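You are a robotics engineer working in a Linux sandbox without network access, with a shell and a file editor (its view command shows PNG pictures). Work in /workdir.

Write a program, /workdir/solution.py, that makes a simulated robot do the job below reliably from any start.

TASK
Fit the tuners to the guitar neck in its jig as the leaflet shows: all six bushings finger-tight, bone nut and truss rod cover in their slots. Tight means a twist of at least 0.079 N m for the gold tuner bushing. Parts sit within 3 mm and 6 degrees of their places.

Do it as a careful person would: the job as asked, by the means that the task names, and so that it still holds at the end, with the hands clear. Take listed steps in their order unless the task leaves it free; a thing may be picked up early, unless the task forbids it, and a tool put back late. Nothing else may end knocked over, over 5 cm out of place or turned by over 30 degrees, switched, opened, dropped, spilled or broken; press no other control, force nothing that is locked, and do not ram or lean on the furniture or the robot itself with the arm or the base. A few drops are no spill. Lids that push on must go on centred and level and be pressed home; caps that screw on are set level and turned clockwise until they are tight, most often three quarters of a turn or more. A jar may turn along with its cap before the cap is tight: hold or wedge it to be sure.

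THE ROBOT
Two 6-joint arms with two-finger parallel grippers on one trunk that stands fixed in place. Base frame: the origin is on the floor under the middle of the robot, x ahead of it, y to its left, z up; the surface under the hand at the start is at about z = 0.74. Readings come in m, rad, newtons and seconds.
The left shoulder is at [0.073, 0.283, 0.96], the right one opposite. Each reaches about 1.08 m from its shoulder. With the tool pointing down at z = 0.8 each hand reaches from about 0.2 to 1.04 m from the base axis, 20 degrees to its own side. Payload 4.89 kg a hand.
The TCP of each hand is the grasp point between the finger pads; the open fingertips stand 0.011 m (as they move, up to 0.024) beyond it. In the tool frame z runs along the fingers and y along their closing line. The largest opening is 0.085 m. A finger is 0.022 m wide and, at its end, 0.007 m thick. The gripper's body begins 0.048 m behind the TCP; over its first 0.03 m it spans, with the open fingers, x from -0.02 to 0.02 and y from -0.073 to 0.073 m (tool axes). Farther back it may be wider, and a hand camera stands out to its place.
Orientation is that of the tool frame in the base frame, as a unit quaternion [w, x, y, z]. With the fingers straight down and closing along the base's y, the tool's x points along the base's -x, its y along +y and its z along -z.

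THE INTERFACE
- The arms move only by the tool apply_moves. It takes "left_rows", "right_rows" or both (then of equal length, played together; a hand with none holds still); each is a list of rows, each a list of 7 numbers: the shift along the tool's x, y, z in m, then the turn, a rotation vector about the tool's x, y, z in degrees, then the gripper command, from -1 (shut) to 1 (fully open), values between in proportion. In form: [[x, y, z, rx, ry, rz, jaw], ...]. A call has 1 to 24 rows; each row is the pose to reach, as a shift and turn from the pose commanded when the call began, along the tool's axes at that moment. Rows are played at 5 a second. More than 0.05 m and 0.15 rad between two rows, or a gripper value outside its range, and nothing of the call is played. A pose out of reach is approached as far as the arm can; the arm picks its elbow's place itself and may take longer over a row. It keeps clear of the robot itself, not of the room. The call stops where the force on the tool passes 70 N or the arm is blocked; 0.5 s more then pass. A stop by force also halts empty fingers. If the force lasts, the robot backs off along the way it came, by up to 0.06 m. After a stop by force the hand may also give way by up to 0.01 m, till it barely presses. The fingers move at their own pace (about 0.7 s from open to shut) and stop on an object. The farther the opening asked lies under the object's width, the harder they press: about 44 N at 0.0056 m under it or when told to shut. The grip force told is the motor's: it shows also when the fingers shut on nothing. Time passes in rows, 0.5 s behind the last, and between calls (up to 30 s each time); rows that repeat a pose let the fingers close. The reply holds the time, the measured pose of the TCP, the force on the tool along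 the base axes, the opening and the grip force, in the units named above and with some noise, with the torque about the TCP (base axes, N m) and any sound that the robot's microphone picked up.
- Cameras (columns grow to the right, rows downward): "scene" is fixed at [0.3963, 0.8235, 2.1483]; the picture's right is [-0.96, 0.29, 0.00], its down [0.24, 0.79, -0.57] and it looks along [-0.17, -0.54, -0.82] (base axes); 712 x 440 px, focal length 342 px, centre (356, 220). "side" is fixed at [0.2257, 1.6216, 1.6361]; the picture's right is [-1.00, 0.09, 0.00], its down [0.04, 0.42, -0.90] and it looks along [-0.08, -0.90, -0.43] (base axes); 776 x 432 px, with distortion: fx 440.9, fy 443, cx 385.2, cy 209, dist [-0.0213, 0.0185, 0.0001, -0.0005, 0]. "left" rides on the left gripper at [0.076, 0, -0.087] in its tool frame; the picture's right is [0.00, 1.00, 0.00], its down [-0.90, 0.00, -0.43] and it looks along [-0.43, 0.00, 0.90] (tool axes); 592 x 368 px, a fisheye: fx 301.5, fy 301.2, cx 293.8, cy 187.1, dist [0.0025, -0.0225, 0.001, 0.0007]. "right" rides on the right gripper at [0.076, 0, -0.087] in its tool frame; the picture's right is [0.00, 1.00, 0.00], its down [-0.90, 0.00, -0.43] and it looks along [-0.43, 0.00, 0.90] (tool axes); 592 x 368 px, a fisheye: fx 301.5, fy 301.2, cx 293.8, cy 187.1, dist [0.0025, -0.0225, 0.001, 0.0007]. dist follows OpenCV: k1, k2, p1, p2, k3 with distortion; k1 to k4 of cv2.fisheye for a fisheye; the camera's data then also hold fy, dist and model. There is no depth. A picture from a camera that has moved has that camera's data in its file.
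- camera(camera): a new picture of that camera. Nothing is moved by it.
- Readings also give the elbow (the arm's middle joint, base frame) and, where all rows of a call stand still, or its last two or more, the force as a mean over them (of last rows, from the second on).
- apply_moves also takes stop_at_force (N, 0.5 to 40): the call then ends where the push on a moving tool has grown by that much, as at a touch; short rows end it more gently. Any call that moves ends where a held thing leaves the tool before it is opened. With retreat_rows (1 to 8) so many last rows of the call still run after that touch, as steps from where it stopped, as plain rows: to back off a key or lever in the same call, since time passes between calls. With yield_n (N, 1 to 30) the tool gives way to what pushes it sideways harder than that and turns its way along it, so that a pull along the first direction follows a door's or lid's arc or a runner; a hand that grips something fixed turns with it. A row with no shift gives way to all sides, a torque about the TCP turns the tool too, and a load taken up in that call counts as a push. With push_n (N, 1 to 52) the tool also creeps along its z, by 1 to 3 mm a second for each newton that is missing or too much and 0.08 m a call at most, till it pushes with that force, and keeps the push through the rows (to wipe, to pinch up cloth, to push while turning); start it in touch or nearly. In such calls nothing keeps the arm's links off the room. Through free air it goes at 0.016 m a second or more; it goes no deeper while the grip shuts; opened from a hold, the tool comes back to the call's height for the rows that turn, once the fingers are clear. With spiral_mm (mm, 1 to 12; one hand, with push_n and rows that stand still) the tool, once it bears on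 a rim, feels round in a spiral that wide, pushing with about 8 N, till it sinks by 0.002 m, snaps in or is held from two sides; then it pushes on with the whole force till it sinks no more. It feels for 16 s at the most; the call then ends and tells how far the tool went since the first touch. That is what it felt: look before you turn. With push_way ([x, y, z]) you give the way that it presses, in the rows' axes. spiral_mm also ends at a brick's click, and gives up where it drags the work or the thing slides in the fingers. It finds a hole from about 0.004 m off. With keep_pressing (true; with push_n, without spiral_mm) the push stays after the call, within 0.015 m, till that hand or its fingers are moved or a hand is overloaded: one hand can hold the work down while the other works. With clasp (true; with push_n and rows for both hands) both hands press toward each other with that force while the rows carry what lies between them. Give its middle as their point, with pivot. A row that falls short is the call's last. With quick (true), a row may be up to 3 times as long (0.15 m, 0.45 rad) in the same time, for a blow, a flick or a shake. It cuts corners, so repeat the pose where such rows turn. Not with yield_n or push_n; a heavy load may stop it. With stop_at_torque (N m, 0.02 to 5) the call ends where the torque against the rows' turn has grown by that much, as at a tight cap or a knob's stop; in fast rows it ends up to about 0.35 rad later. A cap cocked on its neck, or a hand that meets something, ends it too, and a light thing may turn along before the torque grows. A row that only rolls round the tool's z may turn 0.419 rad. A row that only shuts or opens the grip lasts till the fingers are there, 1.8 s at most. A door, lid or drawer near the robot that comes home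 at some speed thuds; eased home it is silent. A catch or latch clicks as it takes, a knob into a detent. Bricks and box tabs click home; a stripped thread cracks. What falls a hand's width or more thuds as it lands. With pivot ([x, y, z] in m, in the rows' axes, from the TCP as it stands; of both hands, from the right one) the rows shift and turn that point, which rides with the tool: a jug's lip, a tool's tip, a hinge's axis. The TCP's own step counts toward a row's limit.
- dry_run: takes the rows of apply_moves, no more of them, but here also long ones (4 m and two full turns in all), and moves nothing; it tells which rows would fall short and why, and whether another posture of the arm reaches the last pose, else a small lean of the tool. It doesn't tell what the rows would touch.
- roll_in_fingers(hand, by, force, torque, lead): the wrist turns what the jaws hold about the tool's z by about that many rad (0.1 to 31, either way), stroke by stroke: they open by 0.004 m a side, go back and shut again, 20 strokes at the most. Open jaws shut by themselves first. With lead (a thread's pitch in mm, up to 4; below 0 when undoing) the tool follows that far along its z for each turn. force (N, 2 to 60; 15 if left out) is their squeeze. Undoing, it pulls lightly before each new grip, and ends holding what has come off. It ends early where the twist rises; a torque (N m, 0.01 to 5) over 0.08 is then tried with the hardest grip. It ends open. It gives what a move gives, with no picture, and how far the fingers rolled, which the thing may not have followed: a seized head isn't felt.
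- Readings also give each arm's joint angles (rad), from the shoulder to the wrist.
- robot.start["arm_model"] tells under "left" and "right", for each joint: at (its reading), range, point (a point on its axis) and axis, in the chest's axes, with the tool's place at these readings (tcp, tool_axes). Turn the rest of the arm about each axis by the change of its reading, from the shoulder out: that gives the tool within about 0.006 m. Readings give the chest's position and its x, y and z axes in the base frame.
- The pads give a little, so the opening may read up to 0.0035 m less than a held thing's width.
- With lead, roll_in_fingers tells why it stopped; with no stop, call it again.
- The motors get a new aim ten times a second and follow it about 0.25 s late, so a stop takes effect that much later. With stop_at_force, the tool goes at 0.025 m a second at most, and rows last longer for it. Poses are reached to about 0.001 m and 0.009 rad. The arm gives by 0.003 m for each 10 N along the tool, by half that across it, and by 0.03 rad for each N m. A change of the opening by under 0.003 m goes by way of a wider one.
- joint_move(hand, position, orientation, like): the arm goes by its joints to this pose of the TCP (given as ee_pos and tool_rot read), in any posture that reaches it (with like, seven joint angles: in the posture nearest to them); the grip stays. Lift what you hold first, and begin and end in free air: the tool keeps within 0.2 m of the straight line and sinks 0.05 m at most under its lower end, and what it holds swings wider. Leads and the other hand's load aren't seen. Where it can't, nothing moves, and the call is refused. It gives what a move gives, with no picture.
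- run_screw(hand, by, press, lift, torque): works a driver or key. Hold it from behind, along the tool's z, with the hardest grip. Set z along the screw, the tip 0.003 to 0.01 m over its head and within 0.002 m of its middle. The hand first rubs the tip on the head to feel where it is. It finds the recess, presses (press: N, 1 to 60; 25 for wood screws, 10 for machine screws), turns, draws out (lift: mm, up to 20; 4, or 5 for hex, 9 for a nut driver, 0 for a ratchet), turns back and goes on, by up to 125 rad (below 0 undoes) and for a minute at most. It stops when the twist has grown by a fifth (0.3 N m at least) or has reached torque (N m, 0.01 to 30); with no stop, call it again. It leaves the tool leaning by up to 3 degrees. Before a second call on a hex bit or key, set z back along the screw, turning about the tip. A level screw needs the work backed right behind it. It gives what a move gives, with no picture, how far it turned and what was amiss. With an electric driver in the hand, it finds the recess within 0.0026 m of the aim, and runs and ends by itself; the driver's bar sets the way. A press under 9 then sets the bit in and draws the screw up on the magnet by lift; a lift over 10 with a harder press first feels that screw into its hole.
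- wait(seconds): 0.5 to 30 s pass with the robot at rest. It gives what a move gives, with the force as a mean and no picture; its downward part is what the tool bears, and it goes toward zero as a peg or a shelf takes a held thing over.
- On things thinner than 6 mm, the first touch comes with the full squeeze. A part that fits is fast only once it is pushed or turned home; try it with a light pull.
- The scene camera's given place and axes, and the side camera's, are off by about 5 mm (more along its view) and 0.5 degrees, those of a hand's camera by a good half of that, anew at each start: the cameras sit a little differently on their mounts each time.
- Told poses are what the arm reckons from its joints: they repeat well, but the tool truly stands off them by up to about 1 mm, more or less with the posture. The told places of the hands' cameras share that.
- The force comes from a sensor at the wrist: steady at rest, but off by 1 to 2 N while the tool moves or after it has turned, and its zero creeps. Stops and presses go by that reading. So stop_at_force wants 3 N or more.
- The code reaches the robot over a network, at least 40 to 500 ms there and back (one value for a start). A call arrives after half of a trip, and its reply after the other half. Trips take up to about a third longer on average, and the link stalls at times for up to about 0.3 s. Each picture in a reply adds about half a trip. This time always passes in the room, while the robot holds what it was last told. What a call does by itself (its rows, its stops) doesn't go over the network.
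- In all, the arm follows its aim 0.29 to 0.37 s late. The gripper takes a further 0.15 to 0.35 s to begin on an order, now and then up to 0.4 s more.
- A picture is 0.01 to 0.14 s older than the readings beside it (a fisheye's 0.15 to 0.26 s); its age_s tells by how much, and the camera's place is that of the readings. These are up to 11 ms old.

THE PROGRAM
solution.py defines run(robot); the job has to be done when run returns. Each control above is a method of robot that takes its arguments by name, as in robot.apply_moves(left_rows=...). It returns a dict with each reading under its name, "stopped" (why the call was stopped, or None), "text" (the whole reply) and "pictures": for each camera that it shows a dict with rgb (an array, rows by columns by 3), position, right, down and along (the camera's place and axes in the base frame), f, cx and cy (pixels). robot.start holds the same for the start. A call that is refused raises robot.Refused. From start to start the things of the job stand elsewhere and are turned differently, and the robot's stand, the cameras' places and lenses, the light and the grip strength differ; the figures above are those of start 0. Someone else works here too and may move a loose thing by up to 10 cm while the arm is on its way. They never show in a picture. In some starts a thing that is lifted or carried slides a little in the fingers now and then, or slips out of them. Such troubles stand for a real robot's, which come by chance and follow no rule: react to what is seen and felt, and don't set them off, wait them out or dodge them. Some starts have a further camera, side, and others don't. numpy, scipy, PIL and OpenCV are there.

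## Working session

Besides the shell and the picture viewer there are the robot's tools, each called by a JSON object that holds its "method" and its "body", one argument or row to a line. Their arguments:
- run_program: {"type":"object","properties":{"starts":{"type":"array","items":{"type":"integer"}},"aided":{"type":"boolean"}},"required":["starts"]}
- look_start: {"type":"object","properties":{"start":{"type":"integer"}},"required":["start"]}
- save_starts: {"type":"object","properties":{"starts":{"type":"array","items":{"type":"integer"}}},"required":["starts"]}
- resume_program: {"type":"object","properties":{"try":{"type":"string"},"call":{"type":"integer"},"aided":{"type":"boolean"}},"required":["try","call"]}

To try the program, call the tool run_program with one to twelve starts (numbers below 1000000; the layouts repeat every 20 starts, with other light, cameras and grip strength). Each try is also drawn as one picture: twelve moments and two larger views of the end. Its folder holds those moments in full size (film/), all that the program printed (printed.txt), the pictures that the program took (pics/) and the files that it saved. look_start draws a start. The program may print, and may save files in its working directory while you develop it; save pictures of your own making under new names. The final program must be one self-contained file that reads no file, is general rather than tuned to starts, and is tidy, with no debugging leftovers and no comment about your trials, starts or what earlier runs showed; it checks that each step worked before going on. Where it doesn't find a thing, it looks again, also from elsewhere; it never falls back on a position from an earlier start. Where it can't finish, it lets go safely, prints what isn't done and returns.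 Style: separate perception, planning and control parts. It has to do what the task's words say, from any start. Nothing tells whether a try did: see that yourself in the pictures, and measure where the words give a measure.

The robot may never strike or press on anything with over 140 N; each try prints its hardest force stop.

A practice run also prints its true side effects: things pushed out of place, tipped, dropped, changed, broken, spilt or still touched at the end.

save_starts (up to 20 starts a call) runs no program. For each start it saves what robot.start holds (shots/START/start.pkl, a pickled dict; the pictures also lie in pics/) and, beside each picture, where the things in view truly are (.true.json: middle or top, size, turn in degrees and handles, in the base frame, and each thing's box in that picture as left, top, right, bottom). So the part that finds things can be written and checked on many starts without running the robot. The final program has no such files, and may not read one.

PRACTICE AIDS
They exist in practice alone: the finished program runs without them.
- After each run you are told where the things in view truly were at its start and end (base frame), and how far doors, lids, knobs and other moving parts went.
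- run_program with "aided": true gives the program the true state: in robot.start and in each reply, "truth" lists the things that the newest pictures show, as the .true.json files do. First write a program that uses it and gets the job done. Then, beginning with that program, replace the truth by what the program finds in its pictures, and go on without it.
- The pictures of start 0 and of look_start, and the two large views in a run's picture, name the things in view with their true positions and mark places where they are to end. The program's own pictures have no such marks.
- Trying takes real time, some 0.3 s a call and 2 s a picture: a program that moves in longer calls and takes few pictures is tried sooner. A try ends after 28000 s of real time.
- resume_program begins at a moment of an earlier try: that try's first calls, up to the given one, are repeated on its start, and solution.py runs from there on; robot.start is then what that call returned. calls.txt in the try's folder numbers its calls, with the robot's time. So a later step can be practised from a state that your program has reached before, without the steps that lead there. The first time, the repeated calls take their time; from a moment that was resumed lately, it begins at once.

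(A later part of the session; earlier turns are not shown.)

{"method": "run_program", "body": {
  "starts": [21,30,22,23,25,27,33,35,37,38,26,24],
  "aided": true
}}

```text
start 21: the program ran to its end; ended at 2535 s after 839 calls; force stops 0; side effects: none; picture: runs/024_start21/film.png
truly, at the start (base frame, m): maple guitar neck middle [0.519, -0.21, 0.776], turned -90.0 degrees; tuner middle [0.758, 0.277, 0.77], turned 38.0 degrees; tuner middle [0.621, 0.27, 0.77], turned 101.0 degrees; tuner middle [0.844, 0.304, 0.75], turned -74.0 degrees; tuner middle [0.847, 0.355, 0.76], turned 162.0 degrees; tuner middle [0.526, 0.131, 0.751], turned 92.0 degrees; tuner middle [0.581, 0.206, 0.77], turned 65.0 degrees; slotted bone nut middle [0.514, 0.273, 0.758], turned 0.0 degrees; cream truss rod cover middle [0.461, 0.19, 0.745], turned -17.0 degrees; gold tuner bushing middle [0.607, 0.308, 0.755], turned -136.0 degrees; gold tuner bushing middle [0.599, 0.136, 0.745], turned -98.0 degrees; gold tuner bushing middle [0.968, 0.224, 0.745], turned -178.0 degrees; gold tuner bushing middle [0.668, 0.318, 0.745], turned 16.0 degrees; gold tuner bushing middle [0.611, -0.03, 0.745], turned 169.0 degrees; gold tuner bushing middle [0.757, 0.341, 0.745], turned 73.0 degrees; neck board middle [0.518, -0.216, 0.752], turned -90.0 degrees
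truly, at the end (base frame, m): maple guitar neck middle [0.7, -0.206, 0.794], turned -90.0 degrees; tuner middle [0.734, 0.006, 0.789], turned 87.0 degrees; tuner middle [0.734, 0.043, 0.789], turned 86.0 degrees; tuner middle [0.666, 0.045, 0.789], turned -94.0 degrees; tuner middle [0.734, 0.081, 0.789], turned 86.0 degrees; tuner middle [0.666, 0.083, 0.789], turned -94.0 degrees; tuner middle [0.666, 0.007, 0.789], turned -94.0 degrees; slotted bone nut middle [0.686, 0.237, 0.753], turned 51.0 degrees; cream truss rod cover middle [0.461, 0.19, 0.745], turned -17.0 degrees; gold tuner bushing middle [0.721, 0.006, 0.798], turned -168.0 degrees; gold tuner bushing middle [0.679, 0.044, 0.798], turned -107.0 degrees; gold tuner bushing middle [0.679, 0.082, 0.798], turned 148.0 degrees; gold tuner bushing middle [0.679, 0.006, 0.798], turned 28.0 degrees; gold tuner bushing middle [0.721, 0.044, 0.798], turned 131.0 degrees; gold tuner bushing middle [0.721, 0.082, 0.798], turned 9.0 degrees; neck board middle [0.518, -0.216, 0.752], turned -90.0 degrees
Setback with the bone nut: the left hand was stopped: stopped in row 19 (left hand): the held thing left the tool; the commanded pose is now the measured one
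Setback with the bone nut: the left hand fell short of its goal
Setback with the bone nut: the left hand fell short of its goal
Setback with the bone nut: the left hand fell short of its goal
Setback with the bone nut: the left hand fell short of its goal
Setback with the bone nut: the left hand fell short of its goal
Setback with the bone nut: the left hand fell short of its goal
Setback with the bone nut: the left hand fell short of its goal
Setback with the bone nut: the left hand fell short of its goal
Setback with the bone nut: the left hand fell short of its goal
Setback with the bone nut: the left hand fell short of its goal
Setback with the bone nut: the left hand fell short of its goal
Setback with the bone nut: the left hand fell short of its goal
Not done: the bone nut, the truss rod cover, the last check
sim 2535 s, calls 839, pics 248, cpu 82, real 3722

start 30: the program ran to its end; ended at 2037 s after 653 calls; force stops 0; side effects: none; picture: runs/024_start30/film.png
truly, at the start (base frame, m): maple guitar neck middle [0.504, -0.333, 0.776], turned -92.0 degrees; tuner middle [0.553, 0.229, 0.771], turned 128.0 degrees; tuner middle [0.817, 0.135, 0.76], turned 119.0 degrees; tuner middle [0.751, 0.09, 0.762], turned 19.0 degrees; tuner middle [0.773, 0.207, 0.76], turned 5.0 degrees; tuner middle [0.725, 0.254, 0.77], turned 159.0 degrees; tuner middle [0.495, 0.309, 0.76], turned 19.0 degrees; slotted bone nut middle [0.464, 0.223, 0.758], turned 0.0 degrees; cream truss rod cover middle [0.411, -0.002, 0.745], turned -175.0 degrees; gold tuner bushing middle [0.678, 0.138, 0.755], turned 12.0 degrees; gold tuner bushing middle [0.403, 0.202, 0.745], turned -34.0 degrees; gold tuner bushing middle [0.448, 0.097, 0.745],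 turned 0.0 degrees; gold tuner bushing middle [0.632, 0.289, 0.745], turned 128.0 degrees; gold tuner bushing middle [0.496, 0.158, 0.755], turned -174.0 degrees; gold tuner bushing middle [0.414, 0.132, 0.745], turned -95.0 degrees; red tuner board middle [0.6, 0.187, 0.749], turned -90.0 degrees
truly, at the end (base frame, m): maple guitar neck middle [0.651, -0.256, 0.794], turned -90.0 degrees; tuner middle [0.684, -0.045, 0.789], turned 86.0 degrees; tuner middle [0.684, 0.031, 0.789], turned 87.0 degrees; tuner middle [0.616, 0.033, 0.789], turned -93.0 degrees; tuner middle [0.616, -0.043, 0.789], turned -94.0 degrees; tuner middle [0.684, -0.007, 0.789], turned 86.0 degrees; tuner middle [0.616, -0.005, 0.789], turned -94.0 degrees; slotted bone nut middle [0.65, -0.106, 0.805], turned -89.0 degrees; cream truss rod cover middle [0.65, -0.075, 0.795], turned 90.0 degrees; gold tuner bushing middle [0.671, -0.006, 0.798], turned -65.0 degrees; gold tuner bushing middle [0.629, 0.032, 0.798], turned -124.0 degrees; gold tuner bushing middle [0.629, -0.006, 0.798], turned 26.0 degrees; gold tuner bushing middle [0.629, -0.044, 0.798], turned 58.0 degrees; gold tuner bushing middle [0.671, -0.044, 0.798], turned 147.0 degrees; gold tuner bushing middle [0.671, 0.032, 0.798], turned -125.0 degrees; neck board middle [0.504, -0.339, 0.752], turned -92.0 degrees
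All is fitted.
sim 2037 s, calls 653, pics 192, cpu 45, real 3316

start 22: the program ran to its end; ended at 2580 s after 749 calls; force stops 0; side effects: none; picture: runs/024_start22/film.png
truly, at the start (base frame, m): maple guitar neck middle [0.493, -0.387, 0.776], turned -91.0 degrees; tuner middle [0.723, 0.272, 0.76], turned 75.0 degrees; tuner middle [0.759, 0.008, 0.76], turned -116.0 degrees; tuner middle [0.555, 0.234, 0.762], turned -138.0 degrees; tuner middle [0.464, 0.074, 0.771], turned -137.0 degrees; tuner middle [0.467, 0.268, 0.76], turned -129.0 degrees; tuner middle [0.75, -0.094, 0.76], turned 103.0 degrees; slotted bone nut middle [0.464, 0.173, 0.758], turned 0.0 degrees; cream truss rod cover middle [0.679, 0.051, 0.745], turned -161.0 degrees; gold tuner bushing middle [0.91, 0.162, 0.745], turned -161.0 degrees; gold tuner bushing middle [0.532, 0.168, 0.755], turned -56.0 degrees; gold tuner bushing middle [0.607, 0.238, 0.745], turned 35.0 degrees; gold tuner bushing middle [0.406, 0.092, 0.745], turned 38.0 degrees; gold tuner bushing middle [0.735, 0.155, 0.755], turned -109.0 degrees; gold tuner bushing middle [0.427, 0.172, 0.747], turned 81.0 degrees; tuner jig middle [0.65, -0.312, 0.768], turned -90.0 degrees
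truly, at the end (base frame, m): maple guitar neck middle [0.651, -0.306, 0.794], turned -90.0 degrees; tuner middle [0.684, -0.057, 0.789], turned 86.0 degrees; tuner middle [0.616, -0.093, 0.789], turned -94.0 degrees; tuner middle [0.616, -0.017, 0.789], turned -93.0 degrees; tuner middle [0.684, -0.095, 0.789], turned 86.0 degrees; tuner middle [0.616, -0.055, 0.789], turned -92.0 degrees; tuner middle [0.684, -0.019, 0.789], turned 87.0 degrees; slotted bone nut middle [0.651, -0.157, 0.805], turned -90.0 degrees; cream truss rod cover middle [0.65, -0.125, 0.795], turned -90.0 degrees; gold tuner bushing middle [0.671, -0.056, 0.798], turned 127.0 degrees; gold tuner bushing middle [0.629, -0.094, 0.798], turned -129.0 degrees; gold tuner bushing middle [0.671, -0.018, 0.798], turned -69.0 degrees; gold tuner bushing middle [0.671, -0.094, 0.798], turned -5.0 degrees; gold tuner bushing middle [0.629, -0.056, 0.798], turned 176.0 degrees; gold tuner bushing middle [0.629, -0.018, 0.798], turned 25.0 degrees; neck board middle [0.493, -0.393, 0.752], turned -91.0 degrees
Setback with the bushings: the bushing does not go into its seat
All is fitted.
sim 2580 s, calls 749, pics 207, cpu 51, real 3625

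start 23: the program ran to its end; ended at 2269 s after 704 calls; force stops 0; side effects: none; picture: runs/024_start23/film.png
truly, at the start (base frame, m): maple guitar neck middle [0.662, -0.204, 0.776], turned -92.0 degrees; tuner middle [0.796, 0.317, 0.763], turned 44.0 degrees; tuner middle [0.573, 0.295, 0.76], turned 160.0 degrees; tuner middle [0.773, 0.248, 0.77], turned 150.0 degrees; tuner middle [0.652, 0.291, 0.77], turned -13.0 degrees; tuner middle [0.714, 0.338, 0.76], turned -156.0 degrees; tuner middle [0.844, 0.387, 0.76], turned -178.0 degrees; slotted bone nut middle [0.614, 0.273, 0.758], turned 0.0 degrees; cream truss rod cover middle [0.566, 0.224, 0.745], turned -179.0 degrees; gold tuner bushing middle [0.64, 0.367, 0.745], turned -133.0 degrees; gold tuner bushing middle [0.573, -0.063, 0.745], turned -2.0 degrees; gold tuner bushing middle [0.898, 0.327, 0.745], turned 30.0 degrees; neck board middle [0.661, -0.21, 0.752], turned -92.0 degrees; red tuner board middle [0.75, 0.237, 0.749], turned -90.0 degrees; tuner jig middle [0.8, -0.212, 0.768], turned -90.0 degrees
truly, at the end (base frame, m): maple guitar neck middle [0.801, -0.206, 0.794], turned -90.0 degrees; tuner middle [0.766, 0.083, 0.789], turned -93.0 degrees; tuner middle [0.834, 0.043, 0.789], turned 87.0 degrees; tuner middle [0.834, 0.005, 0.789], turned 86.0 degrees; tuner middle [0.766, 0.007, 0.789], turned -94.0 degrees; tuner middle [0.834, 0.081, 0.789], turned 86.0 degrees; tuner middle [0.766, 0.045, 0.789], turned -94.0 degrees; slotted bone nut middle [0.801, -0.056, 0.805], turned -90.0 degrees; cream truss rod cover middle [0.8, -0.025, 0.795], turned 90.0 degrees; gold tuner bushing middle [0.779, 0.044, 0.798], turned -173.0 degrees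; gold tuner bushing middle [0.821, 0.006, 0.798], turned -108.0 degrees; gold tuner bushing middle [0.779, 0.082, 0.798], turned -4.0 degrees; gold tuner bushing middle [0.821, 0.082, 0.798], turned -111.0 degrees; gold tuner bushing middle [0.821, 0.044, 0.798], turned -140.0 degrees; gold tuner bushing middle [0.779, 0.006, 0.798], turned -45.0 degrees
Setback with the tuners: the left hand was stopped: stopped in row 20 (left hand): the held thing left the tool; the commanded pose is now the measured one
Setback with the bushings: the left hand was stopped: stopped in row 15 (left hand): the held thing left the tool; the commanded pose is now the measured one
All is fitted.
sim 2269 s, calls 704, pics 213, cpu 51, real 3557

start 25: the program ran to its end; ended at 1961 s after 603 calls; force stops 0; side effects: none; picture: runs/024_start25/film.png
truly, at the start (base frame, m): maple guitar neck middle [0.562, -0.33, 0.776], turned -92.0 degrees; tuner middle [0.85, 0.093, 0.76], turned -169.0 degrees; tuner middle [0.613, 0.244, 0.76], turned -161.0 degrees; tuner middle [0.803, 0.019, 0.76], turned -146.0 degrees; tuner middle [0.682, 0.14, 0.77], turned 88.0 degrees; tuner middle [0.687, 0.093, 0.77], turned -130.0 degrees; tuner middle [0.679, 0.233, 0.762], turned 160.0 degrees; slotted bone nut middle [0.514, 0.173, 0.758], turned 0.0 degrees; cream truss rod cover middle [0.56, 0.257, 0.745], turned 178.0 degrees; gold tuner bushing middle [0.569, 0.077, 0.755], turned -167.0 degrees; gold tuner bushing middle [0.474, -0.054, 0.745], turned 96.0 degrees; gold tuner bushing middle [0.478, 0.183, 0.745], turned -90.0 degrees; gold tuner bushing middle [0.823, 0.199, 0.745], turned -123.0 degrees; gold tuner bushing middle [0.615, 0.072, 0.755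], turned -80.0 degrees; gold tuner bushing middle [0.504, 0.25, 0.745], turned -98.0 degrees; tuner jig middle [0.7, -0.312, 0.768], turned -90.0 degrees
truly, at the end (base frame, m): maple guitar neck middle [0.701, -0.306, 0.794], turned -90.0 degrees; tuner middle [0.734, -0.019, 0.789], turned 86.0 degrees; tuner middle [0.666, -0.055, 0.789], turned -93.0 degrees; tuner middle [0.734, -0.057, 0.789], turned 86.0 degrees; tuner middle [0.734, -0.095, 0.789], turned 86.0 degrees; tuner middle [0.666, -0.093, 0.789], turned -94.0 degrees; tuner middle [0.666, -0.017, 0.789], turned -93.0 degrees; slotted bone nut middle [0.7, -0.156, 0.805], turned -90.0 degrees; cream truss rod cover middle [0.7, -0.126, 0.795], turned 90.0 degrees; gold tuner bushing middle [0.721, -0.018, 0.798], turned 173.0 degrees; gold tuner bushing middle [0.679, -0.018, 0.798], turned 58.0 degrees; gold tuner bushing middle [0.679, -0.094, 0.798], turned -169.0 degrees; gold tuner bushing middle [0.721, -0.056, 0.798], turned 176.0 degrees; gold tuner bushing middle [0.679, -0.056, 0.798], turned -123.0 degrees; gold tuner bushing middle [0.721, -0.094, 0.798], turned 177.0 degrees; neck board middle [0.562, -0.336, 0.752], turned -92.0 degrees
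All is fitted.
sim 1961 s, calls 603, pics 178, cpu 42, real 3064

start 27: the program ran to its end; ended at 2112 s after 657 calls; force stops 0; side effects: none; picture: runs/024_start27/film.png
truly, at the start (base frame, m): maple guitar neck middle [0.65, -0.265, 0.776], turned -88.0 degrees; tuner middle [0.604, 0.186, 0.772], turned -148.0 degrees; tuner middle [0.931, 0.274, 0.76], turned -174.0 degrees; tuner middle [0.75, 0.178, 0.77], turned 175.0 degrees; tuner middle [0.865, 0.38, 0.76], turned 87.0 degrees; tuner middle [0.901, 0.078, 0.76], turned 27.0 degrees; tuner middle [0.809, 0.197, 0.77], turned -131.0 degrees; slotted bone nut middle [0.614, 0.273, 0.758], turned 0.0 degrees; cream truss rod cover middle [0.67, 0.366, 0.745], turned -41.0 degrees; gold tuner bushing middle [0.87, 0.284, 0.755], turned 107.0 degrees; gold tuner bushing middle [0.951, 0.36, 0.745], turned 101.0 degrees; gold tuner bushing middle [0.719, 0.34, 0.745], turned -154.0 degrees; gold tuner bushing middle [0.558, 0.022, 0.745], turned 27.0 degrees; gold tuner bushing middle [0.902, 0.152, 0.745], turned 170.0 degrees; gold tuner bushing middle [0.942, 0.193, 0.745], turned 29.0 degrees; red tuner board middle [0.75, 0.237, 0.749], turned -90.0 degrees
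truly, at the end (base frame, m): maple guitar neck middle [0.8, -0.206, 0.794], turned -90.0 degrees; tuner middle [0.766, 0.045, 0.789], turned -94.0 degrees; tuner middle [0.834, 0.043, 0.789], turned 86.0 degrees; tuner middle [0.834, 0.005, 0.789], turned 86.0 degrees; tuner middle [0.834, 0.081, 0.789], turned 87.0 degrees; tuner middle [0.766, 0.083, 0.789], turned -93.0 degrees; tuner middle [0.766, 0.007, 0.789], turned -94.0 degrees; slotted bone nut middle [0.8, -0.056, 0.805], turned -90.0 degrees; cream truss rod cover middle [0.8, -0.025, 0.795], turned -90.0 degrees; gold tuner bushing middle [0.821, 0.006, 0.798], turned 69.0 degrees; gold tuner bushing middle [0.779, 0.044, 0.798], turned 72.0 degrees; gold tuner bushing middle [0.821, 0.044, 0.798], turned 100.0 degrees; gold tuner bushing middle [0.821, 0.082, 0.798], turned -51.0 degrees; gold tuner bushing middle [0.779, 0.082, 0.798], turned -140.0 degrees; gold tuner bushing middle [0.779, 0.006, 0.798], turned -52.0 degrees; neck board middle [0.65, -0.271, 0.752], turned -88.0 degrees
All is fitted.
sim 2112 s, calls 657, pics 202, cpu 50, real 3241

start 33: the program ran to its end; ended at 2171 s after 632 calls; force stops 0; side effects: none; picture: runs/024_start33/film.png
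truly, at the start (base frame, m): maple guitar neck middle [0.453, -0.219, 0.776], turned -90.0 degrees; tuner middle [0.567, 0.26, 0.77], turned -26.0 degrees; tuner middle [0.472, 0.335, 0.76], turned -98.0 degrees; tuner middle [0.556, 0.167, 0.77], turned 28.0 degrees; tuner middle [0.778, 0.226, 0.76], turned 32.0 degrees; tuner middle [0.737, 0.338, 0.76], turned 153.0 degrees; tuner middle [0.658, 0.301, 0.77], turned 178.0 degrees; slotted bone nut middle [0.414, 0.273, 0.758], turned 0.0 degrees; cream truss rod cover middle [0.461, 0.17, 0.755], turned 106.0 degrees; gold tuner bushing middle [0.712, 0.011, 0.745], turned -166.0 degrees; gold tuner bushing middle [0.516, 0.295, 0.755], turned 35.0 degrees; gold tuner bushing middle [0.371, 0.058, 0.745], turned -176.0 degrees; gold tuner bushing middle [0.352, 0.128, 0.745], turned -137.0 degrees; gold tuner bushing middle [0.672, 0.352, 0.745], turned -149.0 degrees; gold tuner bushing middle [0.472, 0.408, 0.745], turned 138.0 degrees; tuner jig middle [0.6, -0.212, 0.768], turned -90.0 degrees
truly, at the end (base frame, m): maple guitar neck middle [0.601, -0.206, 0.794], turned -90.0 degrees; tuner middle [0.634, 0.005, 0.789], turned 86.0 degrees; tuner middle [0.566, 0.083, 0.789], turned -94.0 degrees; tuner middle [0.634, 0.081, 0.789], turned 86.0 degrees; tuner middle [0.566, 0.045, 0.789], turned -94.0 degrees; tuner middle [0.634, 0.043, 0.789], turned 86.0 degrees; tuner middle [0.566, 0.007, 0.789], turned -93.0 degrees; slotted bone nut middle [0.602, -0.056, 0.805], turned -90.0 degrees; cream truss rod cover middle [0.601, -0.025, 0.795], turned 91.0 degrees; gold tuner bushing middle [0.579, 0.082, 0.798], turned 109.0 degrees; gold tuner bushing middle [0.621, 0.006, 0.798], turned -70.0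 degrees; gold tuner bushing middle [0.579, 0.006, 0.798], turned 111.0 degrees; gold tuner bushing middle [0.621, 0.044, 0.798], turned -176.0 degrees; gold tuner bushing middle [0.621, 0.082, 0.798], turned -179.0 degrees; gold tuner bushing middle [0.579, 0.044, 0.798], turned 52.0 degrees; neck board middle [0.453, -0.225, 0.752], turned -90.0 degrees
All is fitted.
sim 2170 s, calls 632, pics 191, cpu 41, real 3317

start 35: the program ran to its end; ended at 2112 s after 657 calls; force stops 0; side effects: none; picture: runs/024_start35/film.png
truly, at the start (base frame, m): maple guitar neck middle [0.597, -0.367, 0.776], turned -93.0 degrees; tuner middle [0.692, 0.128, 0.77], turned 114.0 degrees; tuner middle [0.526, 0.311, 0.76], turned -69.0 degrees; tuner middle [0.867, 0.038, 0.76], turned -10.0 degrees; tuner middle [0.819, 0.248, 0.77], turned 61.0 degrees; tuner middle [0.862, 0.095, 0.76], turned 85.0 degrees; tuner middle [0.788, 0.326, 0.76], turned 30.0 degrees; slotted bone nut middle [0.564, 0.223, 0.758], turned 0.0 degrees; cream truss rod cover middle [0.513, 0.199, 0.745], turned 64.0 degrees; gold tuner bushing middle [0.832, 0.169, 0.755], turned 32.0 degrees; gold tuner bushing middle [0.873, 0.168, 0.745], turned 75.0 degrees; gold tuner bushing middle [0.712, 0.331, 0.745], turned 164.0 degrees; gold tuner bushing middle [0.536, 0.098, 0.745], turned -172.0 degrees; gold tuner bushing middle [0.617, 0.324, 0.745], turned -51.0 degrees; gold tuner bushing middle [0.634, 0.179, 0.755], turned -15.0 degrees; tuner jig middle [0.75, -0.262, 0.768], turned -90.0 degrees
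truly, at the end (base frame, m): maple guitar neck middle [0.75, -0.256, 0.794], turned -90.0 degrees; tuner middle [0.784, -0.045, 0.789], turned 86.0 degrees; tuner middle [0.716, -0.043, 0.789], turned -93.0 degrees; tuner middle [0.716, 0.033, 0.789], turned -94.0 degrees; tuner middle [0.784, -0.007, 0.789], turned 87.0 degrees; tuner middle [0.784, 0.031, 0.789], turned 86.0 degrees; tuner middle [0.716, -0.005, 0.789], turned -94.0 degrees; slotted bone nut middle [0.751, -0.107, 0.805], turned -90.0 degrees; cream truss rod cover middle [0.75, -0.075, 0.795], turned -90.0 degrees; gold tuner bushing middle [0.729, -0.044, 0.798], turned -2.0 degrees; gold tuner bushing middle [0.771, -0.044, 0.798], turned 25.0 degrees; gold tuner bushing middle [0.729, -0.006, 0.798], turned 133.0 degrees; gold tuner bushing middle [0.771, 0.032, 0.798], turned 87.0 degrees; gold tuner bushing middle [0.771, -0.006, 0.798], turned -107.0 degrees; gold tuner bushing middle [0.729, 0.032, 0.798], turned -48.0 degrees; neck board middle [0.596, -0.373, 0.752], turned -93.0 degrees
Setback with the truss rod cover: the left hand was stopped: stopped in row 24 (left hand): the held thing left the tool; the commanded pose is now the measured one
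All is fitted.
sim 2112 s, calls 657, pics 200, cpu 46, real 3248

start 37: the program ran to its end; ended at 696 s after 452 calls; force stops 0; side effects: none; picture: runs/024_start37/film.png
truly, at the start (base frame, m): maple guitar neck middle [0.495, -0.398, 0.776], turned -95.0 degrees; tuner middle [0.495, 0.253, 0.76], turned 148.0 degrees; tuner middle [0.79, 0.227, 0.76], turned -69.0 degrees; tuner middle [0.639, 0.064, 0.77], turned 41.0 degrees; tuner middle [0.798, 0.153, 0.76], turned 131.0 degrees; tuner middle [0.765, -0.007, 0.76], turned 79.0 degrees; tuner middle [0.648, 0.245, 0.76], turned -104.0 degrees; slotted bone nut middle [0.464, 0.173, 0.758], turned 0.0 degrees; cream truss rod cover middle [0.717, 0.097, 0.755], turned -54.0 degrees; gold tuner bushing middle [0.701, 0.141, 0.755], turned 93.0 degrees; gold tuner bushing middle [0.588, 0.055, 0.745], turned -33.0 degrees; gold tuner bushing middle [0.464, 0.081, 0.755], turned -20.0 degrees; gold tuner bushing middle [0.419, -0.023, 0.745], turned 4.0 degrees; gold tuner bushing middle [0.862, 0.158, 0.745], turned 37.0 degrees; gold tuner bushing middle [0.417, 0.201, 0.745], turned 51.0 degrees; tuner jig middle [0.65, -0.312, 0.768], turned -90.0 degrees
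truly, at the end (base frame, m): maple guitar neck middle [0.495, -0.398, 0.776], turned -95.0 degrees; tuner middle [0.684, -0.018, 0.789], turned 91.0 degrees; tuner middle [0.771, 0.092, 0.752], turned 156.0 degrees; tuner middle [0.684, -0.094, 0.789], turned 91.0 degrees; tuner middle [0.684, -0.056, 0.789], turned 89.0 degrees; tuner middle [0.616, -0.055, 0.789], turned -90.0 degrees; tuner middle [0.616, -0.095, 0.789], turned -87.0 degrees; slotted bone nut middle [0.464, 0.173, 0.758], turned 0.0 degrees; cream truss rod cover middle [0.717, 0.097, 0.755], turned -54.0 degrees; gold tuner bushing middle [0.701, 0.141, 0.755], turned 93.0 degrees; gold tuner bushing middle [0.588, 0.055, 0.745], turned -33.0 degrees; gold tuner bushing middle [0.464, 0.081, 0.755], turned -20.0 degrees; gold tuner bushing middle [0.419, -0.023, 0.745], turned 4.0 degrees; gold tuner bushing middle [0.417, 0.201, 0.745], turned 51.0 degrees; red tuner board middle [0.6, 0.137, 0.749], turned -90.0 degrees
Setback with the tuners: the left hand was stopped: stopped in row 13 (left hand): the held thing left the tool; the commanded pose is now the measured one
Setback with the tuners: no tuner is in sight
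Setback with the tuners: the right hand fell short of its goal
Setback with the tuners: the right hand fell short of its goal
Setback with the tuners: the right hand fell short of its goal
Setback with the tuners: the right hand fell short of its goal
Setback with the tuners: the right hand fell short of its goal
Setback with the tuners: the right hand fell short of its goal
Setback with the tuners: the right hand fell short of its goal
Setback with the tuners: the right hand fell short of its goal
Setback with the tuners: the right hand fell short of its goal
Setback with the tuners: the right hand fell short of its goal
Setback with the tuners: the right hand fell short of its goal
Setback with the tuners: the right hand fell short of its goal
Setback with the tuners: the right hand fell short of its goal
Setback with the tuners: the right hand fell short of its goal
Setback with the tuners: the right hand fell short of its goal
Setback with the tuners: the right hand fell short of its goal
Setback with the tuners: the right hand fell short of its goal
Setback with the tuners: the right hand fell short of its goal
Setback with the tuners: the right hand fell short of its goal
Setback with the tuners: the right hand fell short of its goal
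Setback with the tuners: the right hand fell short of its goal
Setback with the tuners: the right hand fell short of its goal
Setback with the tuners: the right hand fell short of its goal
Setback with the tuners: the right hand fell short of its goal
Setback with the tuners: the right hand fell short of its goal
Setback with the tuners: the right hand fell short of its goal
Setback with the tuners: the right hand fell short of its goal
Setback with the tuners: the right hand fell short of its goal
Setback with clearing the hands: the right hand fell short of its goal
Not done: the tuners, the neck, the bushings, the bone nut, the truss rod cover, the last check
sim 696 s, calls 452, pics 175, cpu 83, real 1040

start 38: the program ran to its end; ended at 2064 s after 621 calls; force stops 0; side effects: none; picture: runs/024_start38/film.png
truly, at the start (base frame, m): maple guitar neck middle [0.49, -0.256, 0.776], turned -90.0 degrees; tuner middle [0.784, 0.298, 0.76], turned -85.0 degrees; tuner middle [0.562, 0.3, 0.76], turned 82.0 degrees; tuner middle [0.697, 0.256, 0.77], turned -105.0 degrees; tuner middle [0.806, 0.224, 0.76], turned -154.0 degrees; tuner middle [0.507, 0.206, 0.77], turned -121.0 degrees; tuner middle [0.755, 0.094, 0.76], turned 81.0 degrees; slotted bone nut middle [0.464, 0.223, 0.758], turned 0.0 degrees; cream truss rod cover middle [0.468, 0.118, 0.755], turned -141.0 degrees; gold tuner bushing middle [0.518, 0.105, 0.745], turned -96.0 degrees; gold tuner bushing middle [0.817, 0.145, 0.745], turned 50.0 degrees; gold tuner bushing middle [0.651, 0.301, 0.745], turned 130.0 degrees; gold tuner bushing middle [0.419, 0.003, 0.745], turned -2.0 degrees; gold tuner bushing middle [0.558, 0.088, 0.745], turned -23.0 degrees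; gold tuner bushing middle [0.525, 0.34, 0.745], turned -19.0 degrees; red tuner board middle [0.6, 0.187, 0.749], turned -90.0 degrees
truly, at the end (base frame, m): maple guitar neck middle [0.65, -0.256, 0.794], turned -90.0 degrees; tuner middle [0.616, -0.005, 0.789], turned -94.0 degrees; tuner middle [0.684, 0.031, 0.789], turned 87.0 degrees; tuner middle [0.616, -0.043, 0.789], turned -94.0 degrees; tuner middle [0.616, 0.033, 0.789], turned -94.0 degrees; tuner middle [0.684, -0.044, 0.789], turned 87.0 degrees; tuner middle [0.684, -0.007, 0.789], turned 86.0 degrees; slotted bone nut middle [0.651, -0.106, 0.805], turned -90.0 degrees; cream truss rod cover middle [0.65, -0.075, 0.795], turned 91.0 degrees; gold tuner bushing middle [0.629, -0.044, 0.798], turned 114.0 degrees; gold tuner bushing middle [0.671, 0.032, 0.798], turned 7.0 degrees; gold tuner bushing middle [0.671, -0.044, 0.798], turned 53.0 degrees; gold tuner bushing middle [0.629, 0.032, 0.798], turned -58.0 degrees; gold tuner bushing middle [0.671, -0.006, 0.798], turned -103.0 degrees; gold tuner bushing middle [0.629, -0.006, 0.798], turned -62.0 degrees; neck board middle [0.49, -0.262, 0.752], turned -90.0 degrees
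All is fitted.
sim 2064 s, calls 621, pics 179, cpu 44, real 3281

start 26: the program ran to its end; ended at 2083 s after 636 calls; force stops 0; side effects: none; picture: runs/024_start26/film.png
truly, at the start (base frame, m): maple guitar neck middle [0.563, -0.214, 0.776], turned -90.0 degrees; tuner middle [0.597, 0.333, 0.77], turned 175.0 degrees; tuner middle [0.869, 0.345, 0.76], turned 5.0 degrees; tuner middle [0.747, 0.389, 0.76], turned 159.0 degrees; tuner middle [0.744, 0.29, 0.77], turned 21.0 degrees; tuner middle [0.502, 0.4, 0.76], turned 166.0 degrees; tuner middle [0.85, 0.359, 0.75], turned -70.0 degrees; slotted bone nut middle [0.514, 0.323, 0.758], turned 0.0 degrees; cream truss rod cover middle [0.512, 0.215, 0.755], turned 91.0 degrees; gold tuner bushing middle [0.913, 0.311, 0.745], turned -41.0 degrees; gold tuner bushing middle [0.475, 0.074, 0.745], turned 127.0 degrees; gold tuner bushing middle [0.463, -0.08, 0.745], turned -99.0 degrees; gold tuner bushing middle [0.509, 0.273, 0.755], turned -68.0 degrees; gold tuner bushing middle [0.612, 0.197, 0.745], turned 30.0 degrees; gold tuner bushing middle [0.472, 0.181, 0.745], turned 164.0 degrees; neck board middle [0.562, -0.22, 0.752], turned -90.0 degrees
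truly, at the end (base frame, m): maple guitar neck middle [0.701, -0.157, 0.794], turned -90.0 degrees; tuner middle [0.666, 0.057, 0.789], turned -94.0 degrees; tuner middle [0.666, 0.095, 0.789], turned -94.0 degrees; tuner middle [0.666, 0.132, 0.789], turned -92.0 degrees; tuner middle [0.734, 0.055, 0.789], turned 86.0 degrees; tuner middle [0.734, 0.093, 0.789], turned 86.0 degrees; tuner middle [0.734, 0.131, 0.789], turned 87.0 degrees; slotted bone nut middle [0.701, -0.007, 0.805], turned -90.0 degrees; cream truss rod cover middle [0.7, 0.025, 0.795], turned 91.0 degrees; gold tuner bushing middle [0.721, 0.094, 0.798], turned -114.0 degrees; gold tuner bushing middle [0.721, 0.132, 0.798], turned 68.0 degrees; gold tuner bushing middle [0.679, 0.094, 0.798], turned 172.0 degrees; gold tuner bushing middle [0.721, 0.056, 0.798], turned -24.0 degrees; gold tuner bushing middle [0.679, 0.132, 0.798], turned 74.0 degrees; gold tuner bushing middle [0.679, 0.056, 0.798], turned 127.0 degrees; red tuner board middle [0.65, 0.287, 0.749], turned -90.0 degrees
All is fitted.
sim 2083 s, calls 636, pics 185, cpu 41, real 3288

start 24: the program ran to its end; ended at 2234 s after 658 calls; force stops 0; side effects: none; picture: runs/024_start24/film.png
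truly, at the start (base frame, m): maple guitar neck middle [0.563, -0.238, 0.776], turned -89.0 degrees; tuner middle [0.807, 0.39, 0.76], turned 7.0 degrees; tuner middle [0.577, 0.216, 0.77], turned 82.0 degrees; tuner middle [0.653, 0.228, 0.77], turned 87.0 degrees; tuner middle [0.747, 0.423, 0.76], turned -94.0 degrees; tuner middle [0.603, 0.319, 0.77], turned -107.0 degrees; tuner middle [0.791, 0.019, 0.76], turned 13.0 degrees; slotted bone nut middle [0.514, 0.323, 0.758], turned 0.0 degrees; cream truss rod cover middle [0.549, 0.418, 0.745], turned 30.0 degrees; gold tuner bushing middle [0.471, 0.227, 0.745], turned 53.0 degrees; gold tuner bushing middle [0.801, 0.219, 0.755], turned -71.0 degrees; gold tuner bushing middle [0.817, 0.293, 0.747], turned -86.0 degrees; gold tuner bushing middle [0.506, 0.218, 0.755], turned 54.0 degrees; gold tuner bushing middle [0.616, 0.174, 0.745], turned -171.0 degrees; gold tuner bushing middle [0.668, 0.425, 0.745], turned -115.0 degrees; red tuner board middle [0.65, 0.287, 0.749], turned -90.0 degrees
truly, at the end (base frame, m): maple guitar neck middle [0.7, -0.156, 0.794], turned -90.0 degrees; tuner middle [0.666, 0.095, 0.789], turned -94.0 degrees; tuner middle [0.734, 0.093, 0.789], turned 86.0 degrees; tuner middle [0.734, 0.055, 0.789], turned 87.0 degrees; tuner middle [0.666, 0.133, 0.789], turned -93.0 degrees; tuner middle [0.666, 0.057, 0.789], turned -93.0 degrees; tuner middle [0.734, 0.131, 0.789], turned 87.0 degrees; slotted bone nut middle [0.701, -0.006, 0.805], turned -90.0 degrees; cream truss rod cover middle [0.7, 0.024, 0.795], turned -90.0 degrees; gold tuner bushing middle [0.721, 0.132, 0.798], turned 11.0 degrees; gold tuner bushing middle [0.721, 0.094, 0.798], turned -109.0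 degrees; gold tuner bushing middle [0.679, 0.132, 0.798], turned 73.0 degrees; gold tuner bushing middle [0.679, 0.094, 0.798], turned -63.0 degrees; gold tuner bushing middle [0.721, 0.056, 0.798], turned 130.0 degrees; gold tuner bushing middle [0.679, 0.056, 0.798], turned -166.0 degrees; neck board middle [0.563, -0.244, 0.752], turned -89.0 degrees
Setback with the bushings: the fingers closed to 6.9 mm at a bushing
Setback with the bushings: the fingers closed to 6.9 mm at a bushing
All is fitted.
sim 2234 s, calls 658, pics 190, cpu 41, real 3513
```

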